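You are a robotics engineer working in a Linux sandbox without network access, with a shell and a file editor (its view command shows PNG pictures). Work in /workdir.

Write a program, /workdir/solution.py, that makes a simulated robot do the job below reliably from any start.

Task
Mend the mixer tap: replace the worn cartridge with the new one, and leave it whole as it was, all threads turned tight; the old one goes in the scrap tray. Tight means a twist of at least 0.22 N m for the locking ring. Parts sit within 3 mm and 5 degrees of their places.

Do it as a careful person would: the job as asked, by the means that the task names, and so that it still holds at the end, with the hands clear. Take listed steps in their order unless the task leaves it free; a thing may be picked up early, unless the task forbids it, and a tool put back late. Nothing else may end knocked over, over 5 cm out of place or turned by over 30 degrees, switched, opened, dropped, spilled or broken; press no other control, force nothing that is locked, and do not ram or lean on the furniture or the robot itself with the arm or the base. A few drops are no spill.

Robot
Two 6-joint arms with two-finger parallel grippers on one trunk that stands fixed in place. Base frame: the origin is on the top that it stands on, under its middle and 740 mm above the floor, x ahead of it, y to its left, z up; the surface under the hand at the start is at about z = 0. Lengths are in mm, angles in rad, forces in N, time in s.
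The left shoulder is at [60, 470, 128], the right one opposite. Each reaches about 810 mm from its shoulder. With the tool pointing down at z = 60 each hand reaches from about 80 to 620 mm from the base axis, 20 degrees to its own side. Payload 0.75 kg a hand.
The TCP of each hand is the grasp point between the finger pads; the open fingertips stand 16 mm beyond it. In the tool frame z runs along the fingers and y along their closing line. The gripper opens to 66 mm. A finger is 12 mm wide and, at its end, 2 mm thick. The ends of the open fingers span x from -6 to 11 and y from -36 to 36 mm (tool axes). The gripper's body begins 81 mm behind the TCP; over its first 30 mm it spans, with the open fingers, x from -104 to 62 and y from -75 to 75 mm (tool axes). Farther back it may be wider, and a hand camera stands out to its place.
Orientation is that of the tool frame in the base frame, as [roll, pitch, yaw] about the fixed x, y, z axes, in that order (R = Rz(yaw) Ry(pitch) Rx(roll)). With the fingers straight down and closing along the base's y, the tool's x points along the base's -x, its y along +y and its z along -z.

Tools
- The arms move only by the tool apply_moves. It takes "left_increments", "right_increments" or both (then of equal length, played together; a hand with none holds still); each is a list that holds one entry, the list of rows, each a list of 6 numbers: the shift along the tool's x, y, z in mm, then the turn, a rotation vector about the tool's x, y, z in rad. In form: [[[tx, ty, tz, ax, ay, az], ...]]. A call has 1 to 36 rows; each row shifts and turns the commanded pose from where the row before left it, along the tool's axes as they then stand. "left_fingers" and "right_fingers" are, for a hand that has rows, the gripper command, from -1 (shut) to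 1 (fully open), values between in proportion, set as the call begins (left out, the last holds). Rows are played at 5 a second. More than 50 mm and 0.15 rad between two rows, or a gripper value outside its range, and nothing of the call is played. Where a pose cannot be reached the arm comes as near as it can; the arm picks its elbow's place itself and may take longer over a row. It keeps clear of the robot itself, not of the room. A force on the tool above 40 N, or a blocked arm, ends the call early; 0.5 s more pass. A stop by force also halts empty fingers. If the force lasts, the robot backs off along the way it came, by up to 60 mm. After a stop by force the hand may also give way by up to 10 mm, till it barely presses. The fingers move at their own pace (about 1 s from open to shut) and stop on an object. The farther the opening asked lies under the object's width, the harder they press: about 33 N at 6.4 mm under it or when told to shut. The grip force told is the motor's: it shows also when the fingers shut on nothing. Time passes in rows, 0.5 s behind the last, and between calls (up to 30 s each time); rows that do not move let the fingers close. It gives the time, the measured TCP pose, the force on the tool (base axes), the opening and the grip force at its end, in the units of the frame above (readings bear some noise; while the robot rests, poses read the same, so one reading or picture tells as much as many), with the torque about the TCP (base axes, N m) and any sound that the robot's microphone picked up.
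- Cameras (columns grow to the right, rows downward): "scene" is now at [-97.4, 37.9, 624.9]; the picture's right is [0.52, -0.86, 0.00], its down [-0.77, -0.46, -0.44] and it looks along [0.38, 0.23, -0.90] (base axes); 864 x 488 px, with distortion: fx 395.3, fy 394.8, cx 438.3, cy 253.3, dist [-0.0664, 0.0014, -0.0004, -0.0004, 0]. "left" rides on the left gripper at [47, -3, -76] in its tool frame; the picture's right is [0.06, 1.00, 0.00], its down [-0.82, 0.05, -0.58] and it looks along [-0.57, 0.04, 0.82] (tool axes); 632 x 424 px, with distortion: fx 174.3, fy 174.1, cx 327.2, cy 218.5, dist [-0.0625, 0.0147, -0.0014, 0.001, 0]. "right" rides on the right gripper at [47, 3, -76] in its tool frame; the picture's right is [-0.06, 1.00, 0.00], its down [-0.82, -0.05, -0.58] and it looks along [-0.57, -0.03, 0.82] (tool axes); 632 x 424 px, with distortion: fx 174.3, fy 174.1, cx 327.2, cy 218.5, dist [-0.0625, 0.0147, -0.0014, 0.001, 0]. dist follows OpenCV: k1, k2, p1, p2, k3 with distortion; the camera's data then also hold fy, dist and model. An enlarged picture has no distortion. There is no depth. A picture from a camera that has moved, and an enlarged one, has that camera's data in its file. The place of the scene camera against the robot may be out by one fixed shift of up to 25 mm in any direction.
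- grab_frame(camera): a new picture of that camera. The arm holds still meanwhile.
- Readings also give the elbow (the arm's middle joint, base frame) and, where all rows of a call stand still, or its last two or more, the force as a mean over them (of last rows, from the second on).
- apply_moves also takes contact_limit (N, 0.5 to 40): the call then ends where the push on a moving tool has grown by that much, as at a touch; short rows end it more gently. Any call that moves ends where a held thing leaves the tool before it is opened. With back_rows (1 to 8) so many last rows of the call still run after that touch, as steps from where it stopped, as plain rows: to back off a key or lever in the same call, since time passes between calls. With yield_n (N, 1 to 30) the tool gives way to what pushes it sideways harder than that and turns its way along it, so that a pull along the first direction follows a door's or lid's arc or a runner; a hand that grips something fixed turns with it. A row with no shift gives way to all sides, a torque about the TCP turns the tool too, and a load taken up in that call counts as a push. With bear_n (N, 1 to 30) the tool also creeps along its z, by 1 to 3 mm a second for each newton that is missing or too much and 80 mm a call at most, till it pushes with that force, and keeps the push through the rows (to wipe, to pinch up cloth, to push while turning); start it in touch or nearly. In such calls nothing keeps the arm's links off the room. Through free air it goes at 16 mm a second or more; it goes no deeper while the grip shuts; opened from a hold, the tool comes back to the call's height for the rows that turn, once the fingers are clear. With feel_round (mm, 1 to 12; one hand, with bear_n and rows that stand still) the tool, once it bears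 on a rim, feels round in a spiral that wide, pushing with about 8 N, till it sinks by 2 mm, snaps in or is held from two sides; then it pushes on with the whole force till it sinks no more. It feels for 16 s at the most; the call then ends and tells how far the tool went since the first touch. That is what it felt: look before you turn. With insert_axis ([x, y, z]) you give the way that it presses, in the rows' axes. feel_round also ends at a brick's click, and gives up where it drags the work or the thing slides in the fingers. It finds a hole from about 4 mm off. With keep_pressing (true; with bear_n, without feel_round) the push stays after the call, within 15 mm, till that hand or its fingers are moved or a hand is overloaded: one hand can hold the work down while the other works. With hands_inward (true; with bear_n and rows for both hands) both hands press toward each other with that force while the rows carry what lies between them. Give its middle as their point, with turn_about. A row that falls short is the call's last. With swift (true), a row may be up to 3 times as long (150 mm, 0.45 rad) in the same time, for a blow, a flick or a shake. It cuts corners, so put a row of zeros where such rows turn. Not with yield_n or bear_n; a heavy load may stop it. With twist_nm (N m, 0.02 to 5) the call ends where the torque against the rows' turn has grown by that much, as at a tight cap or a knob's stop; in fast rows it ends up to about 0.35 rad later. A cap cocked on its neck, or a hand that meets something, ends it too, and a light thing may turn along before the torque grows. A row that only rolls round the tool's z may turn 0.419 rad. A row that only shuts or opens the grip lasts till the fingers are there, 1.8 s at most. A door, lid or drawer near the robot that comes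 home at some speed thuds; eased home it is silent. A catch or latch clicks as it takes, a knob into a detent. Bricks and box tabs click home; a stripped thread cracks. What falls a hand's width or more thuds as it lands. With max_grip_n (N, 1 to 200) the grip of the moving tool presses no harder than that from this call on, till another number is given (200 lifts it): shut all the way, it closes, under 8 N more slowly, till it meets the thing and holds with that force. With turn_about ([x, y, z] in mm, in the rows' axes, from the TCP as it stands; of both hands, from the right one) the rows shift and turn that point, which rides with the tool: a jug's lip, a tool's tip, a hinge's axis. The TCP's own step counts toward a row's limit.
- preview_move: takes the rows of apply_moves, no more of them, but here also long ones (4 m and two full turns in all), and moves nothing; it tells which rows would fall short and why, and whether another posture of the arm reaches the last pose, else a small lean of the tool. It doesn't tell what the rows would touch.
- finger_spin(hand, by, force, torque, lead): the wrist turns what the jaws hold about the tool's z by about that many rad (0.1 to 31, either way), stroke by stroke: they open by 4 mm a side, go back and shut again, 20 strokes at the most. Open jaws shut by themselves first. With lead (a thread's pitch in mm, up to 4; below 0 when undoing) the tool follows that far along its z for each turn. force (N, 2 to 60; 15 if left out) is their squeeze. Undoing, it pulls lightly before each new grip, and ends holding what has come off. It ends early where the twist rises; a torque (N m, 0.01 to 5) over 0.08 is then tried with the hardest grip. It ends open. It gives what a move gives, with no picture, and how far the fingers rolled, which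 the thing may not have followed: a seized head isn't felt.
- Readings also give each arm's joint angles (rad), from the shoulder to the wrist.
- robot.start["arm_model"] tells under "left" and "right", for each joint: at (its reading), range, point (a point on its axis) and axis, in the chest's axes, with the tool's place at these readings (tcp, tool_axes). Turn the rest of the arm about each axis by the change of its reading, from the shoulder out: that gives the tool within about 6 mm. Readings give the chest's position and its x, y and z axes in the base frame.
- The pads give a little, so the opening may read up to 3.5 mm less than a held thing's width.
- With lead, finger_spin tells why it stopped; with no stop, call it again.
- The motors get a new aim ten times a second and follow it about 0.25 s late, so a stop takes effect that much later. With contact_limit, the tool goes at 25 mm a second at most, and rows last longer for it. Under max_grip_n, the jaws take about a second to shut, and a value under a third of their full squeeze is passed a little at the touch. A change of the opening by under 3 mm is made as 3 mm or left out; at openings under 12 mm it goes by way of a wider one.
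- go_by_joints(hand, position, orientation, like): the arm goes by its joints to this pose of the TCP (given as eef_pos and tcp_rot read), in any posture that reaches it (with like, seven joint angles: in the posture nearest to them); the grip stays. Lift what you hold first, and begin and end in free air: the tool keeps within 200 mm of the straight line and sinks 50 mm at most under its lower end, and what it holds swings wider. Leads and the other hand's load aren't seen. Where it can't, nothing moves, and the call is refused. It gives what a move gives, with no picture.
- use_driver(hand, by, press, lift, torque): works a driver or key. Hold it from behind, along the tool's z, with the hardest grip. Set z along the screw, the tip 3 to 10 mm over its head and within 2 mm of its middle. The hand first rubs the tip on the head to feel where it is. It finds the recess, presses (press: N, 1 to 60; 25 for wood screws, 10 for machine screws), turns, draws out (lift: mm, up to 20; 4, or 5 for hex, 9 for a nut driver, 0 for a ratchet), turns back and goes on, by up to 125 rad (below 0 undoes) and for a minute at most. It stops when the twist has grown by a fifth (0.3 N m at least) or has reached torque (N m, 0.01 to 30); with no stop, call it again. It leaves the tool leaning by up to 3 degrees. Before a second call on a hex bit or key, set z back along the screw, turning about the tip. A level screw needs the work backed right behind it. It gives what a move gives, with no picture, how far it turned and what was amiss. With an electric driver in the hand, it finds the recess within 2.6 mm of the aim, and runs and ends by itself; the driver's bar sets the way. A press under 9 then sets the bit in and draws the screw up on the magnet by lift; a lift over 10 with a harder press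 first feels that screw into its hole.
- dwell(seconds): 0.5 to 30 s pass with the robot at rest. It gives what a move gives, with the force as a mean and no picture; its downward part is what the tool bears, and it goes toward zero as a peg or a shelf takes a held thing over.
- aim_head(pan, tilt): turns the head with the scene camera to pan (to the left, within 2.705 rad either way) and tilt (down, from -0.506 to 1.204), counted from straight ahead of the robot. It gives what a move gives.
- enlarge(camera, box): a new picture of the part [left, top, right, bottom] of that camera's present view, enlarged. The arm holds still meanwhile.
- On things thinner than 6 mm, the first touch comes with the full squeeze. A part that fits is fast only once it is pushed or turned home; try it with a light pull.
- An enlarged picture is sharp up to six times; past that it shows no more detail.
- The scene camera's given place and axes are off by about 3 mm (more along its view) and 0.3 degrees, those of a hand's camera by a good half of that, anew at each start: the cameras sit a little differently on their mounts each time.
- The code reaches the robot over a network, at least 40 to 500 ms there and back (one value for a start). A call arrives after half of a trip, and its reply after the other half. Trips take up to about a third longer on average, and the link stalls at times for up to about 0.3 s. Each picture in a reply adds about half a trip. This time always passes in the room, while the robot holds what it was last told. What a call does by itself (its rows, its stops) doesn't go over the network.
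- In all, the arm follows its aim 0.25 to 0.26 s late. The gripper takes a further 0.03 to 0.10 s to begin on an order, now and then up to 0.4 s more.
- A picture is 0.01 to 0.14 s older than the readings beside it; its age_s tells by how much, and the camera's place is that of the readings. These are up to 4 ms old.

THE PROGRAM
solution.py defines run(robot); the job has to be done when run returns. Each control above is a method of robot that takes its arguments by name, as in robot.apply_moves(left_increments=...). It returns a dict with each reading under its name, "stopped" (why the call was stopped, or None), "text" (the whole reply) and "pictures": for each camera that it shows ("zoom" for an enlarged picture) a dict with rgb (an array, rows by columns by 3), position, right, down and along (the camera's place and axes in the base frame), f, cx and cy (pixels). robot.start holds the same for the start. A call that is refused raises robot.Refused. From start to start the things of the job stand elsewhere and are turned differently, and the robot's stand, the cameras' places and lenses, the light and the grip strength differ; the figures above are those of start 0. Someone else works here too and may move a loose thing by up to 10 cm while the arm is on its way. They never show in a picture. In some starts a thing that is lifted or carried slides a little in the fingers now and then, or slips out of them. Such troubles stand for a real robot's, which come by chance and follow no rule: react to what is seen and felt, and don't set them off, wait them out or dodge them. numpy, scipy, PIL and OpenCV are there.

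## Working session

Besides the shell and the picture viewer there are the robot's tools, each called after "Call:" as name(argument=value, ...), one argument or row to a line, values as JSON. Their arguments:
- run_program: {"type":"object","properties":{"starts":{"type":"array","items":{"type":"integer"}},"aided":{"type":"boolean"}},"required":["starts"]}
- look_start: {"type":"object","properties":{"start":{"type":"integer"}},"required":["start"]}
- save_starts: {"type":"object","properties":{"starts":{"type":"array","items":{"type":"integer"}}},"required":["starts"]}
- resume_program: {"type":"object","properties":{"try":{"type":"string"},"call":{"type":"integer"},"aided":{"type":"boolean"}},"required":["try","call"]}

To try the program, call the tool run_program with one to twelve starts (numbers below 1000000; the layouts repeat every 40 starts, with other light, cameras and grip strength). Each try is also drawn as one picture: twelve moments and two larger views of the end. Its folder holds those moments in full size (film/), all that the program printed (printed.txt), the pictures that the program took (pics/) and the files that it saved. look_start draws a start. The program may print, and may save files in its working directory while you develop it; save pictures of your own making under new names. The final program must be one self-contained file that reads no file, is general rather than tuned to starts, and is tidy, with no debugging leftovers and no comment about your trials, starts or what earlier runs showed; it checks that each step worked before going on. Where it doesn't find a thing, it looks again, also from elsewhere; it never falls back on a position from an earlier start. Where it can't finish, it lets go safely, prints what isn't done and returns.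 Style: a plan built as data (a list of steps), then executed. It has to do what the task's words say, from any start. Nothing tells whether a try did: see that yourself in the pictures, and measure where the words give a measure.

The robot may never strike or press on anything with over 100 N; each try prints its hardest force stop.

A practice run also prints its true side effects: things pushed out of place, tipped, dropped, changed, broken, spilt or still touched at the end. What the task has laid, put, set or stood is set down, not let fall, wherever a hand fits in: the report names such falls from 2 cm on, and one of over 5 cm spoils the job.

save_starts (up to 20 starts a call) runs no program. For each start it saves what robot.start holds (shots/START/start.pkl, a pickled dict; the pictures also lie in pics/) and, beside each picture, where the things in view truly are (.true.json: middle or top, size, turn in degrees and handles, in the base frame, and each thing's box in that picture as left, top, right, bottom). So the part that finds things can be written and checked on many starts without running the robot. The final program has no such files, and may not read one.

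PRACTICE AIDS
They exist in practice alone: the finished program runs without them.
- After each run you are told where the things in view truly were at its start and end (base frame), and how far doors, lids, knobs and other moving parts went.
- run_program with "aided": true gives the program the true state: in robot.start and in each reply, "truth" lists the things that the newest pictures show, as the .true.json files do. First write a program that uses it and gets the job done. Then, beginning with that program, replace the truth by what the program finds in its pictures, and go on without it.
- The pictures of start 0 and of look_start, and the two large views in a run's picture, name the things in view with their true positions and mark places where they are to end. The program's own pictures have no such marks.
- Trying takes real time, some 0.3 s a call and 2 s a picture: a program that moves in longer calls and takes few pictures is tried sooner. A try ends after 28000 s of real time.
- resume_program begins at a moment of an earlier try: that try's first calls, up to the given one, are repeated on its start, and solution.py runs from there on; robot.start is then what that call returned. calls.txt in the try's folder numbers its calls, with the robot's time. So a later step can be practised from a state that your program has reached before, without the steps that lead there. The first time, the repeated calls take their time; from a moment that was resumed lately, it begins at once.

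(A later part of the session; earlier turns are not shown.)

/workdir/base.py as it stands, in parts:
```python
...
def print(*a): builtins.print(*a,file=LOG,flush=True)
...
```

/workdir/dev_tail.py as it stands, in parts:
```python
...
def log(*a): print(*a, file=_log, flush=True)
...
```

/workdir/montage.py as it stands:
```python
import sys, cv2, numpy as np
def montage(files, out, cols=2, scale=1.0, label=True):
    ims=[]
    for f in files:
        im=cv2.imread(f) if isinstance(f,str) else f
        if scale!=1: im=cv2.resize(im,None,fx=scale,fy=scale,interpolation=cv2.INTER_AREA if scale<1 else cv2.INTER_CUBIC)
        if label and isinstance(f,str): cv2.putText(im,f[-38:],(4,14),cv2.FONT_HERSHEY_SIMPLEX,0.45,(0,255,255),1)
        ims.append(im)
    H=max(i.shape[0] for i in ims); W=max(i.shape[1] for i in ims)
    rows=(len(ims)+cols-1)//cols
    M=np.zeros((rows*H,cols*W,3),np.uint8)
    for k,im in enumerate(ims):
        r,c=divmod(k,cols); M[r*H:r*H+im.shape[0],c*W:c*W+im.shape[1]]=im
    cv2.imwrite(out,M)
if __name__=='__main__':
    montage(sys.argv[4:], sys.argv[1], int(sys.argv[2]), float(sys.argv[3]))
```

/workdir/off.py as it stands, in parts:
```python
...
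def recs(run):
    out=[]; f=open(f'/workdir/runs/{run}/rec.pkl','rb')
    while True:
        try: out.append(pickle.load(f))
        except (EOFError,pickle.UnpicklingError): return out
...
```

Call:
run_program(
  starts=[21,61,201,202,203,204,205,206],
)

```text
start 21: the program ran to its end; ended at 495 s after 431 calls; force stops 0; side effects: none; picture: runs/035_start21/film.png
truly, at the start (base frame, mm): new cartridge middle [35.0, 250.0, 34.0], turned 56.0 degrees; locking ring middle [170.0, -30.0, 141.0], turned -90.0 degrees; tap lever middle [170.0, 8.0, 177.0], turned -90.0 degrees; tray top [146.0, 249.0, 4.0], turned -103.0 degrees; scrap tray middle [146.0, 249.0, 13.0], turned -103.0 degrees
truly, at the end (base frame, mm): new cartridge middle [170.0, -29.0, 146.0], turned 90.0 degrees; locking ring middle [170.0, -30.0, 141.0], turned -160.0 degrees; tap lever middle [170.0, 8.0, 177.0], turned -90.0 degrees; worn cartridge middle [139.0, 253.0, 38.0], turned -162.0 degrees; tray top [146.0, 249.0, 4.0], turned -103.0 degrees; scrap tray middle [146.0, 249.0, 13.0], turned -103.0 degrees
The tap is mended.
calls 431 clock 495.3 real 425 MB 273

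start 61: the program ran to its end; ended at 458 s after 427 calls; force stops 0; side effects: none; picture: runs/035_start61/film.png
truly, at the start (base frame, mm): new cartridge middle [35.0, 250.0, 34.0], turned 56.0 degrees; locking ring middle [170.0, -30.0, 141.0], turned -90.0 degrees; tap lever middle [170.0, 8.0, 177.0], turned -90.0 degrees; tray top [146.0, 249.0, 4.0], turned -103.0 degrees; scrap tray middle [146.0, 249.0, 13.0], turned -103.0 degrees
truly, at the end (base frame, mm): new cartridge middle [170.0, -29.0, 146.0], turned 90.0 degrees; locking ring middle [170.0, -30.0, 141.0], turned 172.0 degrees; tap lever middle [170.0, 8.0, 177.0], turned -89.0 degrees; worn cartridge middle [149.0, 265.0, 38.0], turned -159.0 degrees; tray top [146.0, 249.0, 4.0], turned -103.0 degrees; scrap tray middle [146.0, 249.0, 13.0], turned -103.0 degrees
The tap is mended.
calls 427 clock 458.0 real 401 MB 272

start 201: the program ran to its end; ended at 527 s after 487 calls; force stops 0; side effects: none; picture: runs/035_start201/film.png
truly, at the start (base frame, mm): new cartridge middle [260.0, -45.0, 34.0], turned 21.0 degrees; locking ring middle [130.0, 130.0, 141.0], turned 90.0 degrees; tap lever middle [130.0, 92.0, 177.0], turned 90.0 degrees; tray top [115.0, -262.0, 4.0], turned 89.0 degrees; shelf stud box middle [340.0, -520.0, 14.0], turned 8.0 degrees; scrap tray middle [115.0, -262.0, 13.0], turned 89.0 degrees
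truly, at the end (base frame, mm): new cartridge middle [129.0, 130.0, 146.0], turned 90.0 degrees; locking ring middle [130.0, 130.0, 141.0], turned 11.0 degrees; tap lever middle [130.0, 92.0, 177.0], turned 90.0 degrees; worn cartridge middle [130.0, -273.0, 38.0], turned -175.0 degrees; tray top [115.0, -262.0, 4.0], turned 89.0 degrees; shelf stud box middle [340.0, -520.0, 14.0], turned 8.0 degrees; scrap tray middle [115.0, -262.0, 13.0], turned 89.0 degrees
The tap is mended.
calls 487 clock 527.4 real 435 MB 233

start 202: the program ran to its end; ended at 500 s after 422 calls; force stops 0; side effects: none; picture: runs/035_start202/film.png
truly, at the start (base frame, mm): new cartridge middle [186.0, 109.0, 34.0], turned -157.0 degrees; locking ring middle [320.0, 20.0, 141.0], turned -90.0 degrees; tap lever middle [320.0, 58.0, 177.0], turned -90.0 degrees; tray top [257.0, 315.0, 4.0], turned 1.0 degrees; scrap tray middle [257.0, 315.0, 13.0], turned 1.0 degrees; leaflet middle [578.0, 78.0, 133.0], turned -77.0 degrees
truly, at the end (base frame, mm): locking ring middle [320.0, 20.0, 141.0], turned -171.0 degrees; tap lever middle [320.0, 58.0, 177.0], turned -89.0 degrees; worn cartridge middle [262.0, 328.0, 38.0], turned 18.0 degrees; tray top [257.0, 315.0, 4.0], turned 1.0 degrees; scrap tray middle [257.0, 315.0, 13.0], turned 1.0 degrees; shelf stud box middle [110.0, 670.0, 14.0], turned -172.0 degrees
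The tap is mended.
calls 422 clock 500.3 real 414 MB 233

start 203: the program ran to its end; ended at 849 s after 671 calls; force stops 1, the hardest at 40 N; side effects: none; picture: runs/035_start203/film.png
truly, at the start (base frame, mm): new cartridge middle [165.0, 53.0, 34.0], turned -118.0 degrees; locking ring middle [320.0, 20.0, 141.0], turned -90.0 degrees; tap lever middle [320.0, 58.0, 177.0], turned -90.0 degrees; tray top [161.0, 272.0, 4.0], turned 89.0 degrees; scrap tray middle [161.0, 272.0, 13.0], turned 89.0 degrees; leaflet middle [552.0, 92.0, 133.0], turned -72.0 degrees
truly, at the end (base frame, mm): new cartridge middle [319.0, 21.0, 146.0], turned -90.0 degrees; locking ring middle [320.0, 20.0, 141.0], turned -111.0 degrees; tap lever middle [320.0, 58.0, 177.0], turned -90.0 degrees; worn cartridge middle [175.0, 285.0, 38.0], turned -82.0 degrees; tray top [161.0, 273.0, 4.0], turned 89.0 degrees; scrap tray middle [161.0, 273.0, 13.0], turned 89.0 degrees; shelf stud box middle [110.0, 670.0, 14.0], turned -172.0 degrees
Trouble: the new cartridge slipped out.
Trouble: the locking ring slipped out.
The tap is mended.
calls 671 clock 848.6 real 681 MB 388

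start 204: the program ran to its end; ended at 517 s after 420 calls; force stops 1, the hardest at 40 N; side effects: none; picture: runs/035_start204/film.png
truly, at the start (base frame, mm): new cartridge middle [89.0, 113.0, 34.0], turned 2.0 degrees; locking ring middle [170.0, -30.0, 141.0], turned -90.0 degrees; tap lever middle [170.0, 8.0, 177.0], turned -90.0 degrees; tray top [116.0, 251.0, 4.0], turned -83.0 degrees; scrap tray middle [116.0, 251.0, 13.0], turned -83.0 degrees; leaflet middle [397.0, -27.0, 133.0], turned -79.0 degrees
truly, at the end (base frame, mm): locking ring middle [170.0, -30.0, 141.0], turned 74.0 degrees; tap lever middle [170.0, 8.0, 177.0], turned -90.0 degrees; worn cartridge middle [121.0, 269.0, 38.0], turned -163.0 degrees; tray top [116.0, 251.0, 4.0], turned -83.0 degrees; scrap tray middle [116.0, 251.0, 13.0], turned -83.0 degrees
The tap is mended.
calls 420 clock 517.3 real 433 MB 233

start 205: the program ran to its end; ended at 906 s after 701 calls; force stops 0; side effects: none; picture: runs/035_start205/film.png
truly, at the start (base frame, mm): new cartridge middle [102.0, 237.0, 34.0], turned -61.0 degrees; locking ring middle [320.0, 20.0, 141.0], turned -90.0 degrees; tap lever middle [320.0, 58.0, 177.0], turned -90.0 degrees; tray top [287.0, 282.0, 4.0], turned -49.0 degrees; scrap tray middle [287.0, 282.0, 13.0], turned -49.0 degrees
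truly, at the end (base frame, mm): locking ring middle [320.0, 20.0, 141.0], turned -180.0 degrees; tap lever middle [320.0, 58.0, 177.0], turned -90.0 degrees; worn cartridge middle [276.0, 291.0, 38.0], turned 36.0 degrees; tray top [287.0, 282.0, 4.0], turned -49.0 degrees; scrap tray middle [287.0, 282.0, 13.0], turned -49.0 degrees; shelf stud box middle [110.0, 670.0, 14.0], turned -172.0 degrees
Trouble: the lever slipped out.
Trouble: the lever slipped out.
The tap is mended.
calls 701 clock 906.1 real 784 MB 384

start 206: the program ran to its end; ended at 591 s after 427 calls; force stops 0; side effects: none; picture: runs/035_start206/film.png
truly, at the start (base frame, mm): new cartridge middle [169.0, 197.0, 34.0], turned 134.0 degrees; locking ring middle [320.0, 20.0, 141.0], turned -90.0 degrees; tap lever middle [320.0, 58.0, 177.0], turned -90.0 degrees; tray top [310.0, 290.0, 4.0], turned -55.0 degrees; scrap tray middle [310.0, 290.0, 13.0], turned -55.0 degrees
truly, at the end (base frame, mm): locking ring middle [320.0, 20.0, 141.0], turned -174.0 degrees; tap lever middle [320.0, 58.0, 177.0], turned -90.0 degrees; worn cartridge middle [302.0, 299.0, 38.0], turned 16.0 degrees; tray top [310.0, 290.0, 4.0], turned -55.0 degrees; scrap tray middle [310.0, 290.0, 13.0], turned -55.0 degrees; shelf stud box middle [110.0, 670.0, 14.0], turned -172.0 degrees
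The tap is mended.
calls 427 clock 591.1 real 472 MB 237
```

```bash
cd /workdir; for s in 21 61 201 202 203 204 205 206; do echo == $s; grep -h "FINGERS\|^CAL\|TROUBLE\|force" runs/035_start$s/log.txt | cut -c1-220; done; grep -n -B6 -A6 "force" runs/035_start204/log.txt | cut -c1-200;  grep -n -B6 -A6 "force" runs/035_start203/log.txt | cut -c1-200
```

```text
== 21
FINGERS left 119 [-2.27  1.15  2.78]
CAL dq [-0.27 -0.1  -1.77  1.33  2.41] mount [-2.33  1.26  2.56] [ 0.08 -0.08 -0.06] lift -0.3 tap [168.62 -27.02] 91.2 agree 4 4
== 61
FINGERS left 119 [-2.   -0.35  0.26]
CAL dq [-0.31 -0.15 -1.84  1.48  1.22] mount [-1.81 -0.3  -0.39] [ 0.02 -0.1  -0.07] lift -2.0 tap [169.11 -26.15] 90.0 agree 4 4
== 201
FINGERS left 112 [-3.25  1.59  0.82]
CAL dq [-0.27 -0.05 -2.29 -1.54  3.85] mount [-3.35  1.88  0.57] [ 0.11 -0.07 -0.04] lift 0.5 tap [139.28 134.51] -89.7 agree 4 4
FINGERS right 119 [-1.44  1.59 -1.76]
== 202
FINGERS left 119 [-0.74  0.37 -1.89]
CAL dq [-0.33 -0.08  1.76 -2.97  1.18] mount [-0.64  0.62 -1.96] [-0.08 -0.15 -0.1 ] lift -0.2 tap [324.43  16.52] 89.1 agree 4 4
== 203
FINGERS left 119 [-1.79  0.55  1.06]
CAL dq [-0.39  0.1   3.17 -0.23 -0.53] mount [-1.96  0.57  1.17] [ 0.08 -0.05 -0.13] lift -0.8 tap [312.98  14.47] 89.5 agree 4 4
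 217        TROUBLE fit_new/bring_over/carry/travel/follow/feel_hold: the new cartridge slipped out
 239        TROUBLE fit_new/bring_over/fetch/stand_up/turn_over/close_in/fallen_grip/gets_to/way_to/route: the left arm cannot reach there
 472        TROUBLE fit_ring/bring_over/carry/travel/follow/feel_hold: the locking ring slipped out
 665  838.8 l fit_lever/push/press                         p   -1.2   -0.2  177.6 tilt 0.6 q6 2.64 F  3.9 -7.9   3.8 tw 0.02 w 43.0 stopped in row 1 (left hand): the force on the tool passed its limit at 40 N (the readin
== 204
FINGERS left 119 [-2.34 -1.24  0.68]
CAL dq [-0.   -0.36  2.82 -1.09  0.91] mount [-2.45 -1.54  0.34] [0.14 0.13 0.12] lift 0.8 tap [167.7  -34.23] 89.4 agree 4 4
 414  508.2 l fit_lever/push/press                         p    0.8    0.4  179.6 tilt 1.2 q6-0.24 F  0.2 -4.9   0.2 tw-0.06 w 43.0 stopped in row 1 (left hand): the force on the tool passed its limit at 40 N (the readin
== 205
FINGERS left 119 [-1.48  2.62  0.01]
CAL dq [-0.01 -0.02  0.1  -0.35  6.27] mount [-1.45  2.3  -0.22] [0.01 0.21 0.03] lift -0.6 tap [321.55  20.73] 89.7 agree 4 4
  74        TROUBLE remove/put_aside/carry/travel/follow/feel_hold: the lever slipped out
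 197        TROUBLE remove/stand_up/turn_over/move/follow/feel_hold: the lever slipped out
== 206
FINGERS left 119 [-1.69  0.17  2.07]
CAL dq [-0.42  0.04  2.66 -0.15  1.06] mount [-1.84  0.22  1.97] [ 0.13 -0.01 -0.  ] lift 0.8 tap [312.51  14.97] 89.3 agree 4 4
391- 408  502.5 l fit_lever/push/press                         p    1.1    0.5  180.8 tilt 1.7 q6-0.24 F  3.0-19.5  21.2 tw-0.00 w 43.0  
392- 409  503.4 l fit_lever/push/press                         p    1.2    0.5  180.8 tilt 1.7 q6-0.24 F  3.7-16.7  21.9 tw 0.01 w 43.0  
393- 410  504.3 l fit_lever/push/press                         p    1.2    0.5  180.8 tilt 1.7 q6-0.24 F  1.2 -8.7  18.9 tw 0.03 w 43.0  
394- 411  505.2 l fit_lever/push/press                         p    1.3    0.5  180.8 tilt 1.6 q6-0.24 F  2.7-16.4  24.9 tw 0.03 w 43.0  
395- 412  506.1 l fit_lever/push/press                         p    1.3    0.5  180.8 tilt 1.5 q6-0.24 F  1.5 -7.1  22.4 tw-0.02 w 43.0  
396- 413  507.0 l fit_lever/push/press                         p    1.4    0.6  180.7 tilt 1.3 q6-0.24 F  0.0 -1.6  19.6 tw-0.01 w 43.0  
397: 414  508.2 l fit_lever/push/press                         p    0.8    0.4  179.6 tilt 1.2 q6-0.24 F  0.2 -4.9   0.2 tw-0.06 w 43.0 stopped in row 1 (left hand): the force on the tool passed its l
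398- 415  509.1 l fit_lever/push/press                         p    0.8    0.4  179.6 tilt 1.1 q6-0.24 F  0.4 -5.9  -9.0 tw-0.05 w 43.0  
399- 416  510.0 l fit_lever/leave_on_tap/let_go/fingers        p    1.4    1.4  180.9 tilt 0.9 q6-0.24 F -1.9  2.4  -5.3 tw-0.02 w 64.2  
400- 417  512.5 l fit_lever/leave_on_tap/let_go/move/follow    p    2.6    1.4  239.6 tilt 0.1 q6-0.25 F -5.2 24.7 -11.8 tw-0.05 w 64.2  
401- 418        picture left fit_lever/leave_on_tap/is_seated/see_on_tap
402- 418        MATCH fit_lever/leave_on_tap/is_seated/see_on_tap lever share 0.98 seat [-0.2  0.  -0. ] turn [ 0.2 -0.1 -0.1] (0.1 s)
403- 420  517.3 l finish/withdraw/follow                       p  297.9  439.3  325.4 tilt 1.8 q6 0.09 F -7.8  1.0 -10.7 tw 0.05 w 64.2  
618- 659  833.3 l fit_lever/push/press                         p   -1.1    0.1  178.8 tilt 0.2 q6 2.64 F  9.7-16.8  21.4 tw 0.04 w 43.0  
619- 660  834.2 l fit_lever/push/press                         p   -1.1    0.1  178.8 tilt 0.2 q6 2.64 F  3.3 -6.9  17.3 tw-0.00 w 43.0  
620- 661  835.0 l fit_lever/push/press                         p   -1.0    0.2  178.8 tilt 0.1 q6 2.64 F  9.8-17.6  24.9 tw 0.08 w 43.0  
621- 662  835.9 l fit_lever/push/press                         p   -1.0    0.2  178.9 tilt 0.1 q6 2.64 F -4.8  7.4  11.5 tw 0.06 w 43.0  
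622- 663  836.8 l fit_lever/push/press                         p   -1.0    0.3  178.7 tilt 0.1 q6 2.64 F  9.5-16.9  29.5 tw-0.00 w 43.0  
623- 664  837.6 l fit_lever/push/press                         p   -0.9    0.3  178.5 tilt 0.3 q6 2.64 F 11.3-19.1  32.6 tw 0.05 w 43.0  
624: 665  838.8 l fit_lever/push/press                         p   -1.2   -0.2  177.6 tilt 0.6 q6 2.64 F  3.9 -7.9   3.8 tw 0.02 w 43.0 stopped in row 1 (left hand): the force on the tool passed its l
625- 666  839.7 l fit_lever/push/press                         p   -1.1   -0.2  177.5 tilt 0.7 q6 2.64 F 12.9-24.3   8.3 tw 0.04 w 43.0  
626- 667  840.7 l fit_lever/leave_on_tap/let_go/fingers        p   -0.5   -0.7  177.3 tilt 0.8 q6 2.64 F 11.9-20.1   5.5 tw-0.00 w 64.1  
627- 668  843.2 l fit_lever/leave_on_tap/let_go/move/follow    p    2.0   -0.3  233.6 tilt 2.0 q6 2.64 F-12.7 23.3 -12.7 tw 0.07 w 64.1  
628- 669        picture left fit_lever/leave_on_tap/is_seated/see_on_tap
629- 669        MATCH fit_lever/leave_on_tap/is_seated/see_on_tap lever share 0.98 seat [ 0.   0.5 -0. ] turn [0.1 0.1 0.1] (0.1 s)
630- 671  848.6 l finish/withdraw/follow                       p  298.0  440.5  323.9 tilt 0.8 q6 0.13 F  0.5 -0.1  -8.0 tw-0.08 w 64.1  
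```

```bash
cd /workdir; cat > t3.py <<'EOF'
from off import *
import re
for run,n in (('035_start204',414),('035_start203',665)):
    R=recs(run); print(R[n][2]['text'][:900]); print()
out=[]
for d in sorted(glob.glob('runs/0[23]*_*')):
    if not os.path.exists(d+'/log.txt'): continue
    L=[l for l in open(d+'/log.txt') if 'fit_lever/push/press' in l]
    if L: out.append((2*(len(L)-2)+3, sum('passed its limit' in l for l in L), d[5:]))
out.sort(); print(np.bincount([o[0] for o in out if o[0]<40])[1::2]); print(out[-25:]); print([o for o in out if o[1]])
EOF
python3 t3.py
```

```text
clock: 508.2
left_eef_pos: [175.8, -26.7, 177.3]
left_tcp_rot: [3.098, -0.056, 1.55]
left_force: [0.2, -4.9, 0.2]
left_torque: [0.24, -0.11, 0.06]
left_gripper_width: 43.0
left_gripper_force: 33.5
left_joint angles: [1.363, 0.613, 0.0, 0.833, -0.056, 1.74, -0.239]
left_elbow: [105.9, 253.0, 339.1]
right_eef_pos: [300.3, -469.7, 326.1]
right_tcp_rot: [-3.138, -0.007, -3.138]
right_force: [-0.2, -0.4, 0.8]
right_torque: [-0.03, 0.02, -0.02]
right_gripper_width: 66.0
right_gripper_force: 0.0
right_joint angles: [0.003, -0.337, 0.0, 1.585, -0.003, 1.901, -0.002]
right_elbow: [17.0, -470.0, 430.8]
left joints allow a turn about the tool's z of: [2.793, -3.142]
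chest position: [0.1, 0.0, 128.2]
chest axes: [[1.0, 0.0, 0.0], [0.0, 1.0, 0.0], [0.0, 0.0, 1.0]]
head pan, tilt: [0.099, 1.122]
heard: snap
stops so far: 1, the hardest at 40 N
stopped in row 1 (left hand): the force on the tool passed

clock: 838.8
left_eef_pos: [322.6, 18.8, 175.6]
left_tcp_rot: [-3.093, 0.024, -1.558]
left_force: [3.9, -7.9, 3.8]
left_torque: [0.25, 0.0, -0.01]
left_gripper_width: 43.0
left_gripper_force: 32.7
left_joint angles: [1.065, 0.627, 0.0, 0.815, -0.054, 1.698, 2.639]
left_elbow: [168.9, 274.0, 336.1]
right_eef_pos: [300.2, -469.6, 326.0]
right_tcp_rot: [-3.138, -0.007, -3.14]
right_force: [-0.4, 0.6, -0.6]
right_torque: [0.02, 0.04, 0.0]
right_gripper_width: 66.1
right_gripper_force: 0.0
right_joint angles: [0.003, -0.337, 0.0, 1.587, -0.003, 1.901, 0.0]
right_elbow: [17.1, -470.0, 430.9]
left joints allow a turn about the tool's z of: [5.585, -0.349]
chest position: [-0.1, -0.1, 127.9]
chest axes: [[1.0, 0.0, 0.0], [0.0, 1.0, 0.0], [0.0, 0.0, 1.0]]
head pan, tilt: [0.099, 1.121]
heard: snap
stops so far: 1, the hardest at 40 N
stopped in row 1 (left hand): the force on the tool passed its 

[ 0  0  0  0 10 15 10 21  9  1  4  1]
[(15, 0, '031_start132'), (15, 0, '032_start134'), (15, 0, '032_start137'), (15, 0, '033_start122'), (15, 0, '034_start24'), (15, 0, '034_start26'), (15, 0, '034_start27'), (15, 0, '035_start202'), (15, 0, '035_start61'), (15, 1, '020_start19'), (17, 0, '020_start16'), (17, 0, '020_start41'), (17, 0, '032_start133'), (17, 0, '032_start136'), (17, 0, '033_start178'), (17, 0, '034_start25'), (17, 1, '022_start86'), (17, 1, '035_start203'), (17, 1, '035_start204'), (19, 1, '021_start53'), (21, 0, '022_start83'), (21, 0, '024_start89'), (21, 0, '033_start138'), (21, 1, '024_start93'), (23, 3, '024_start59')]
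[(13, 1, '022_start58'), (15, 1, '020_start19'), (17, 1, '022_start86'), (17, 1, '035_start203'), (17, 1, '035_start204'), (19, 1, '021_start53'), (21, 1, '024_start93'), (23, 3, '024_start59')]
```

Call:
run_program(
  starts=[60,62,63,64,65,66,67,207],
)

```text
start 60: the program ran to its end; ended at 546 s after 504 calls; force stops 0; side effects: none; picture: runs/036_start60/film.png
truly, at the start (base frame, mm): new cartridge middle [157.0, -190.0, 34.0], turned -117.0 degrees; locking ring middle [80.0, 180.0, 141.0], turned 90.0 degrees; tap lever middle [80.0, 142.0, 177.0], turned 90.0 degrees; tray top [33.0, -196.0, 4.0], turned 74.0 degrees; shelf stud box middle [290.0, -470.0, 14.0], turned 8.0 degrees
truly, at the end (base frame, mm): new cartridge middle [81.0, 180.0, 146.0], turned -90.0 degrees; locking ring middle [80.0, 180.0, 141.0], turned -5.0 degrees; tap lever middle [81.0, 142.0, 177.0], turned 91.0 degrees; worn cartridge middle [46.0, -194.0, 38.0], turned -166.0 degrees; tray top [33.0, -196.0, 4.0], turned 74.0 degrees; shelf stud box middle [290.0, -470.0, 14.0], turned 8.0 degrees
The tap is mended.
calls 504 clock 545.7 real 466 MB 300

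start 62: the program ran to its end; ended at 585 s after 457 calls; force stops 0; side effects: none; picture: runs/036_start62/film.png
truly, at the start (base frame, mm): new cartridge middle [151.0, 155.0, 34.0], turned -48.0 degrees; locking ring middle [320.0, 20.0, 141.0], turned -90.0 degrees; tap lever middle [320.0, 58.0, 177.0], turned -90.0 degrees; tray top [322.0, 299.0, 4.0], turned -81.0 degrees; scrap tray middle [322.0, 299.0, 13.0], turned -81.0 degrees
truly, at the end (base frame, mm): locking ring middle [320.0, 20.0, 141.0], turned -173.0 degrees; tap lever middle [320.0, 58.0, 177.0], turned -90.0 degrees; worn cartridge middle [329.0, 305.0, 38.0], turned -9.0 degrees; tray top [322.0, 299.0, 4.0], turned -81.0 degrees; scrap tray middle [322.0, 299.0, 13.0], turned -81.0 degrees; shelf stud box middle [110.0, 670.0, 14.0], turned -172.0 degrees
Trouble: the lever slipped out.
The tap is mended.
calls 457 clock 584.9 real 471 MB 322

start 63: the program ran to its end; ended at 512 s after 464 calls; force stops 0; side effects: none; picture: runs/036_start63/film.png
truly, at the start (base frame, mm): new cartridge middle [41.0, 232.0, 34.0], turned 155.0 degrees; locking ring middle [170.0, -30.0, 141.0], turned -90.0 degrees; tap lever middle [170.0, 8.0, 177.0], turned -90.0 degrees; tray top [204.0, 261.0, 4.0], turned -60.0 degrees; scrap tray middle [204.0, 261.0, 13.0], turned -60.0 degrees; leaflet middle [415.0, 114.0, 133.0], turned -95.0 degrees
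truly, at the end (base frame, mm): locking ring middle [170.0, -30.0, 141.0], turned 160.0 degrees; tap lever middle [170.0, 8.0, 177.0], turned -90.0 degrees; worn cartridge middle [204.0, 259.0, 38.0], turned -31.0 degrees; tray top [204.0, 261.0, 4.0], turned -60.0 degrees; scrap tray middle [204.0, 261.0, 13.0], turned -60.0 degrees; leaflet middle [415.0, 114.0, 133.0], turned -95.0 degrees
The tap is mended.
calls 464 clock 511.9 real 426 MB 233

start 64: the program ran to its end; ended at 573 s after 466 calls; force stops 0; side effects: none; picture: runs/036_start64/film.png
truly, at the start (base frame, mm): new cartridge middle [123.0, 109.0, 34.0], turned 38.0 degrees; locking ring middle [220.0, 20.0, 141.0], turned -90.0 degrees; tap lever middle [220.0, 58.0, 177.0], turned -90.0 degrees; tray top [212.0, 316.0, 4.0], turned -83.0 degrees; scrap tray middle [212.0, 316.0, 13.0], turned -83.0 degrees; leaflet middle [465.0, 127.0, 133.0], turned -93.0 degrees
truly, at the end (base frame, mm): new cartridge middle [220.0, 21.0, 146.0], turned -90.0 degrees; locking ring middle [220.0, 20.0, 141.0], turned 116.0 degrees; tap lever middle [220.0, 58.0, 177.0], turned -89.0 degrees; worn cartridge middle [225.0, 324.0, 38.0], turned -22.0 degrees; tray top [212.0, 316.0, 4.0], turned -83.0 degrees; scrap tray middle [212.0, 316.0, 13.0], turned -83.0 degrees; leaflet middle [465.0, 127.0, 133.0], turned -93.0 degrees
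Trouble: the locking ring slipped out.
The tap is mended.
calls 466 clock 572.7 real 462 MB 233

start 65: the program ran to its end; ended at 1243 s after 745 calls; force stops 0; side effects: none; picture: runs/036_start65/film.png
truly, at the start (base frame, mm): new cartridge middle [209.0, 85.0, 34.0], turned -120.0 degrees; locking ring middle [80.0, 180.0, 141.0], turned 90.0 degrees; tap lever middle [80.0, 142.0, 177.0], turned 90.0 degrees; tray top [293.0, -45.0, 4.0], turned 112.0 degrees; shelf stud box middle [290.0, -470.0, 14.0], turned 8.0 degrees
truly, at the end (base frame, mm): locking ring middle [80.0, 180.0, 141.0], turned 11.0 degrees; tap lever middle [80.0, 142.0, 177.0], turned 91.0 degrees; worn cartridge middle [303.0, -44.0, 38.0], turned 118.0 degrees; tray top [293.0, -45.0, 4.0], turned 112.0 degrees; shelf stud box middle [290.0, -470.0, 14.0], turned 8.0 degrees
Trouble: the lever slipped out.
Trouble: the lever slipped out.
The tap is mended.
calls 745 clock 1242.5 real 955 MB 383

start 66: the program ran to its end; ended at 570 s after 493 calls; force stops 0; side effects: none; picture: runs/036_start66/film.png
truly, at the start (base frame, mm): new cartridge middle [195.0, 53.0, 34.0], turned 161.0 degrees; locking ring middle [80.0, 180.0, 141.0], turned 90.0 degrees; tap lever middle [80.0, 142.0, 177.0], turned 90.0 degrees; tray top [90.0, -126.0, 4.0], turned -6.0 degrees; shelf stud box middle [290.0, -470.0, 14.0], turned 8.0 degrees
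truly, at the end (base frame, mm): locking ring middle [80.0, 180.0, 141.0], turned 15.0 degrees; tap lever middle [80.0, 142.0, 177.0], turned 90.0 degrees; worn cartridge middle [97.0, -125.0, 38.0], turned 88.0 degrees; tray top [90.0, -126.0, 4.0], turned -6.0 degrees; shelf stud box middle [290.0, -470.0, 14.0], turned 8.0 degrees
The tap is mended.
calls 493 clock 569.8 real 467 MB 233

start 67: the program ran to its end; ended at 526 s after 415 calls; force stops 3, the hardest at 40 N; side effects: none; picture: runs/036_start67/film.png
truly, at the start (base frame, mm): new cartridge middle [226.0, 27.0, 34.0], turned 134.0 degrees; locking ring middle [320.0, 20.0, 141.0], turned -90.0 degrees; tap lever middle [320.0, 58.0, 177.0], turned -90.0 degrees; tray top [399.0, 281.0, 4.0], turned -105.0 degrees; scrap tray middle [399.0, 281.0, 13.0], turned -105.0 degrees; leaflet middle [621.0, 168.0, 133.0], turned -82.0 degrees
truly, at the end (base frame, mm): locking ring middle [320.0, 20.0, 141.0], turned 73.0 degrees; tap lever middle [320.0, 58.0, 177.0], turned -89.0 degrees; worn cartridge middle [406.0, 289.0, 38.0], turned -52.0 degrees; tray top [399.0, 281.0, 4.0], turned -105.0 degrees; scrap tray middle [399.0, 281.0, 13.0], turned -105.0 degrees; shelf stud box middle [110.0, 670.0, 14.0], turned -172.0 degrees
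The tap is mended.
calls 415 clock 525.6 real 430 MB 232

start 207: the program ran to its end; ended at 466 s after 425 calls; force stops 0; side effects: none; picture: runs/036_start207/film.png
truly, at the start (base frame, mm): new cartridge middle [67.0, 171.0, 34.0], turned 161.0 degrees; locking ring middle [170.0, -30.0, 141.0], turned -90.0 degrees; tap lever middle [170.0, 8.0, 177.0], turned -90.0 degrees; tray top [202.0, 343.0, 4.0], turned -121.0 degrees; scrap tray middle [202.0, 343.0, 13.0], turned -121.0 degrees
truly, at the end (base frame, mm): new cartridge middle [170.0, -29.0, 146.0], turned 90.0 degrees; locking ring middle [170.0, -30.0, 141.0], turned 170.0 degrees; tap lever middle [170.0, 8.0, 177.0], turned -89.0 degrees; worn cartridge middle [200.0, 341.0, 38.0], turned -41.0 degrees; tray top [202.0, 343.0, 4.0], turned -121.0 degrees; scrap tray middle [202.0, 343.0, 13.0], turned -121.0 degrees
The tap is mended.
calls 425 clock 466.5 real 403 MB 233
```

```bash
cd /workdir; for s in 62 64 65; do echo == $s; grep -h "TROUBLE\|SEEN\|GRIP\|LIKELY\|left the tool" runs/036_start$s/log.txt | cut -c1-200; done;  echo == 205; grep -h "TROUBLE\|SEEN\|GRIP\|LIKELY\|left the tool" runs/035_start205/log.txt | cut -c1-200; grep -n -B3 -A3 "force" runs/036_start67/log.txt | cut -c1-200
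```

```text
== 62
 370  472.5 l fit_lever/bring_over/fetch/pick/move/follow  p  181.3  268.9   58.2 tilt 0.3 q6-0.81 F  1.9  0.1  -1.1 tw-0.07 w  0.0 stopped in row 3 (left hand): the held thing left the tool; the comm
 371        TROUBLE fit_lever/bring_over/fetch/pick/move/follow/feel_hold: the lever slipped out
 383 LIKELY lever [172. 262.  18.] TRUE [0. 0. 0.] None
 396 SEEN3 left lever near [172. 262.  18.] score 0.61 at [171. 253.   4.] tilt 2 low 3.3 err [176. 291.  26.] TRUE [0. 0. 0.] None (9 s)
== 64
 119  162.5 l remove/take_off/move/follow                  p   -2.1    1.2  179.8 tilt 0.5 q6 2.65 F  4.3-10.7   7.5 tw-0.00 w  8.6 stopped in row 7 (left hand): the held thing left the tool; the comm
 120        TROUBLE remove/take_off/move/follow/feel_hold: the locking ring slipped out
== 65
 395  607.3 l fit_lever/bring_over/fetch/pick/move/follow  p  261.0  187.9   61.2 tilt 0.4 q6-0.03 F  2.6 -3.2   1.7 tw 0.03 w  0.0 stopped in row 2 (left hand): the held thing left the tool; the comm
 396        TROUBLE fit_lever/bring_over/fetch/pick/move/follow/feel_hold: the lever slipped out
 408 LIKELY lever [264. 189.  18.] TRUE [0. 0. 0.] None
 417 SEEN3 left lever near [264. 189.  18.] score 0.65 at [255. 201.  -1.] tilt 3 low -2.2 err [279. 170.  20.] TRUE [0. 0. 0.] None (9 s)
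 444  699.1 l fit_lever/bring_over/carry/travel/follow     p  255.1  196.8  188.2 tilt 0.1 q6-0.03 F  2.4 -2.9   2.9 tw 0.01 w  0.0 stopped in row 5 (left hand): the held thing left the tool; the comm
 445        TROUBLE fit_lever/bring_over/carry/travel/follow/feel_hold: the lever slipped out
 457 LIKELY lever [192. 282.  18.] TRUE [0. 0. 0.] None
 470 SEEN3 left lever near [192. 282.  18.] score 0.72 at [190. 276.  38.] tilt 176 low 1.2 err [155. 295.  18.] TRUE [0. 0. 0.] None (8 s)
 472 GRIP slant 46 side 3 swing 138 lean 90 height 13.4 q [ 0.45  0.18  2.33  0.64  1.23 -2.61]
 476 SEEN4 left lever near [166. 288.  18.] score 0.58 at [189. 278.  41.] tilt 180 low -1.1 err [156. 296.  18.] TRUE [0. 0. 0.] None (8 s)
 501 GRIP? slant 33 side 3 swing 57 lean 16 height 42.4 q [ 0.14  0.24  1.95  0.58  1.17 -2.31]
 534 LIKELY lever [405. 374.  18.] TRUE [0. 0. 0.] None
 543 SEEN3 left lever near [405. 374.  18.] score 0.69 at [425. 374.  48.] tilt 178 low 2.5 err [390. 387.  25.] TRUE [0. 0. 0.] None (8 s)
 543 GRIP slant 43 side 2 swing 138 lean 90 height 22.4 q [ 0.61  0.42  1.83 -0.72  1.29 -0.82]
 546 SEEN4 left lever near [402. 382.  18.] score 0.69 at [424. 376.  38.] tilt 177 low -4.0 err [388. 389.  16.] TRUE [0. 0. 0.] None (8 s)
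 568 GRIP? slant 33 side 2 swing 57 lean 16 height 9.7 q [0.69 0.09 2.35 0.95 0.57 1.23]
 602 LIKELY lever [279. 194.  18.] TRUE [0. 0. 0.] None
 611 SEEN3 left lever near [279. 194.  18.] score 0.45 at [266. 176.  20.] tilt 91 low -1.0 err [307. 191.  15.] TRUE [0. 0. 0.] None (8 s)
 611 GRIP slant 33 side 3 swing 57 lean 16 height 9.5 q [0.65 0.09 2.35 0.98 0.58 1.15]
 613 SEEN4 left lever near [295. 196.  18.] score 0.40 at [262. 171.  20.] tilt 91 low -2.0 err [303. 186.  15.] TRUE [0. 0. 0.] None (8 s)
 668 LIKELY lever [328. 301.  18.] TRUE [0. 0. 0.] None
 681 SEEN3 left lever near [328. 301.  18.] score 0.61 at [308. 287.   3.] tilt 1 low 2.5 err [334. 315.  25.] TRUE [0. 0. 0.] None (6 s)
== 205
  73   82.4 l remove/put_aside/carry/travel/follow         p  160.6  132.2  221.3 tilt 1.0 q6-1.19 F -0.4 -0.2  -0.3 tw-0.02 w  0.0 stopped in row 10 (left hand): the held thing left the tool; the com
  74        TROUBLE remove/put_aside/carry/travel/follow/feel_hold: the lever slipped out
  86 LIKELY lever [ 65. -58.  18.] TRUE [0. 0. 0.] None
  95 SEEN2 left lever near [ 65. -58.  18.] score 0.56 at [ 76. -49.  45.] tilt 178 low 4.3 err [ 55. -81.  24.] TRUE [0. 0. 0.] None (5 s)
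  97 GRIP slant 45 side 0 swing 138 lean 90 height 19.7 q [ 1.29  0.96  0.83  0.67  1.75 -2.2 ]
 100 SEEN3 left lever near [ 62. -70.  18.] score 0.49 at [ 74. -56.  41.] tilt 178 low 0.2 err [ 53. -88.  19.] TRUE [0. 0. 0.] None (6 s)
 128 GRIP? slant 34 side 10 swing 57 lean 16 height 18.2 q [ 0.59  0.31  1.93 -0.74  0.98  1.48]
 166 LIKELY lever [444. 355.  18.] TRUE [0. 0. 0.] None
 175 SEEN3 left lever near [444. 355.  18.] score 0.41 at [464. 354.  24.] tilt 93 low 1.5 err [424. 372.  18.] TRUE [0. 0. 0.] None (8 s)
 175 GRIP slant 3 side 3 swing 92 lean 90 height 10.0 q [ 0.32  0.37  1.75 -0.05  1.06  0.86]
 177 SEEN4 left lever near [429. 360.  18.] score 0.42 at [462. 356.  22.] tilt 96 low -2.5 err [421. 373.  19.] TRUE [0. 0. 0.] None (7 s)
 196  264.6 l remove/stand_up/turn_over/move/follow        p  455.6  350.4   82.6 tilt 3.5 q6 0.86 F  1.6  0.0  -1.1 tw 0.02 w  0.0 stopped in row 4 (left hand): the held thing left the tool; the comm
 197        TROUBLE remove/stand_up/turn_over/move/follow/feel_hold: the lever slipped out
 209 LIKELY lever [429. 350.  18.] TRUE [0. 0. 0.] None
 218 SEEN3 left lever near [429. 350.  18.] score 0.64 at [434. 335.  41.] tilt 176 low 4.1 err [413. 367.  21.] TRUE [0. 0. 0.] None (8 s)
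 218 GRIP slant 41 side 3 swing 138 lean 90 height 17.3 q [0.17 0.7  1.32 0.34 1.76 0.46]
 220 SEEN4 left lever near [420. 357.  18.] score 0.65 at [432. 338.  38.] tilt 177 low -0.7 err [410. 371.  17.] TRUE [0. 0. 0.] None (8 s)
 249 GRIP? slant 33 side 1 swing 57 lean 16 height 13.7 q [ 0.43  0.01  2.44 -0.92  0.69 -1.36]
 284 LIKELY lever [386. 408.  18.] TRUE [0. 0. 0.] None
 295 SEEN3 left lever near [386. 408.  18.] score 0.40 at [386. 450.  24.] tilt 96 low -0.4 err [395. 407.  21.] TRUE [0. 0. 0.] None (7 s)
 295 GRIP slant 39 side 1 swing 57 lean 16 height 13.3 q [ 0.48  0.05  2.45 -1.1   0.74 -1.14]
 298 SEEN4 left lever near [384. 415.  18.] score 0.38 at [384. 447.  22.] tilt 95 low -1.8 err [394. 404.  17.] TRUE [0. 0. 0.] None (6 s)
 353 LIKELY lever [153. 151.  18.] TRUE [0. 0. 0.] None
 366 SEEN3 left lever near [153. 151.  18.] score 0.61 at [162. 140.  -1.] tilt 3 low -1.5 err [128. 159.  20.] TRUE [0. 0. 0.] None (8 s)
405- 404  510.0 l fit_lever/push/press                         p    0.2   -0.1  177.8 tilt 0.2 q6-0.51 F 12.2-20.6  26.4 tw 0.01 w 43.1  
406- 405  510.9 l fit_lever/push/press                         p    0.2   -0.1  177.8 tilt 0.2 q6-0.51 F 12.3-19.1  29.0 tw 0.01 w 43.1  
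407- 406  511.8 l fit_lever/push/press                         p    0.2   -0.1  177.7 tilt 0.2 q6-0.51 F  9.9-16.8  28.4 tw-0.03 w 43.1  
408: 407  513.0 l fit_lever/push/press                         p    0.1   -0.1  178.0 tilt 0.4 q6-0.51 F  5.4-12.3   8.1 tw-0.05 w 43.1 stopped in row 1 (left hand): the force on the tool passed its l
409: 408  514.2 l fit_lever/push/press                         p    0.2   -0.1  178.1 tilt 0.5 q6-0.51 F  0.7  0.2   0.8 tw 0.03 w 43.1 stopped in row 1 (left hand): the force on the tool passed its l
410: 409  515.8 l fit_lever/push/press                         p   -0.1   -0.2  177.1 tilt 0.6 q6-0.51 F -0.3 -1.2  -0.5 tw-0.02 w 43.1 stopped in row 1 (left hand): the force on the tool passed its l
411- 410  516.7 l fit_lever/push/press                         p   -0.1   -0.2  177.2 tilt 0.3 q6-0.51 F-12.5 19.1 -21.8 tw-0.03 w 43.1  
412- 411  518.1 l fit_lever/leave_on_tap/let_go/fingers        p    0.9   -0.0  178.8 tilt 0.8 q6-0.51 F -4.8  7.6  -8.8 tw-0.08 w 64.1  
413- 412  520.7 l fit_lever/leave_on_tap/let_go/move/follow    p    1.8    0.3  238.0 tilt 1.4 q6-0.51 F-13.3 21.9 -12.2 tw-0.04 w 64.1  
```

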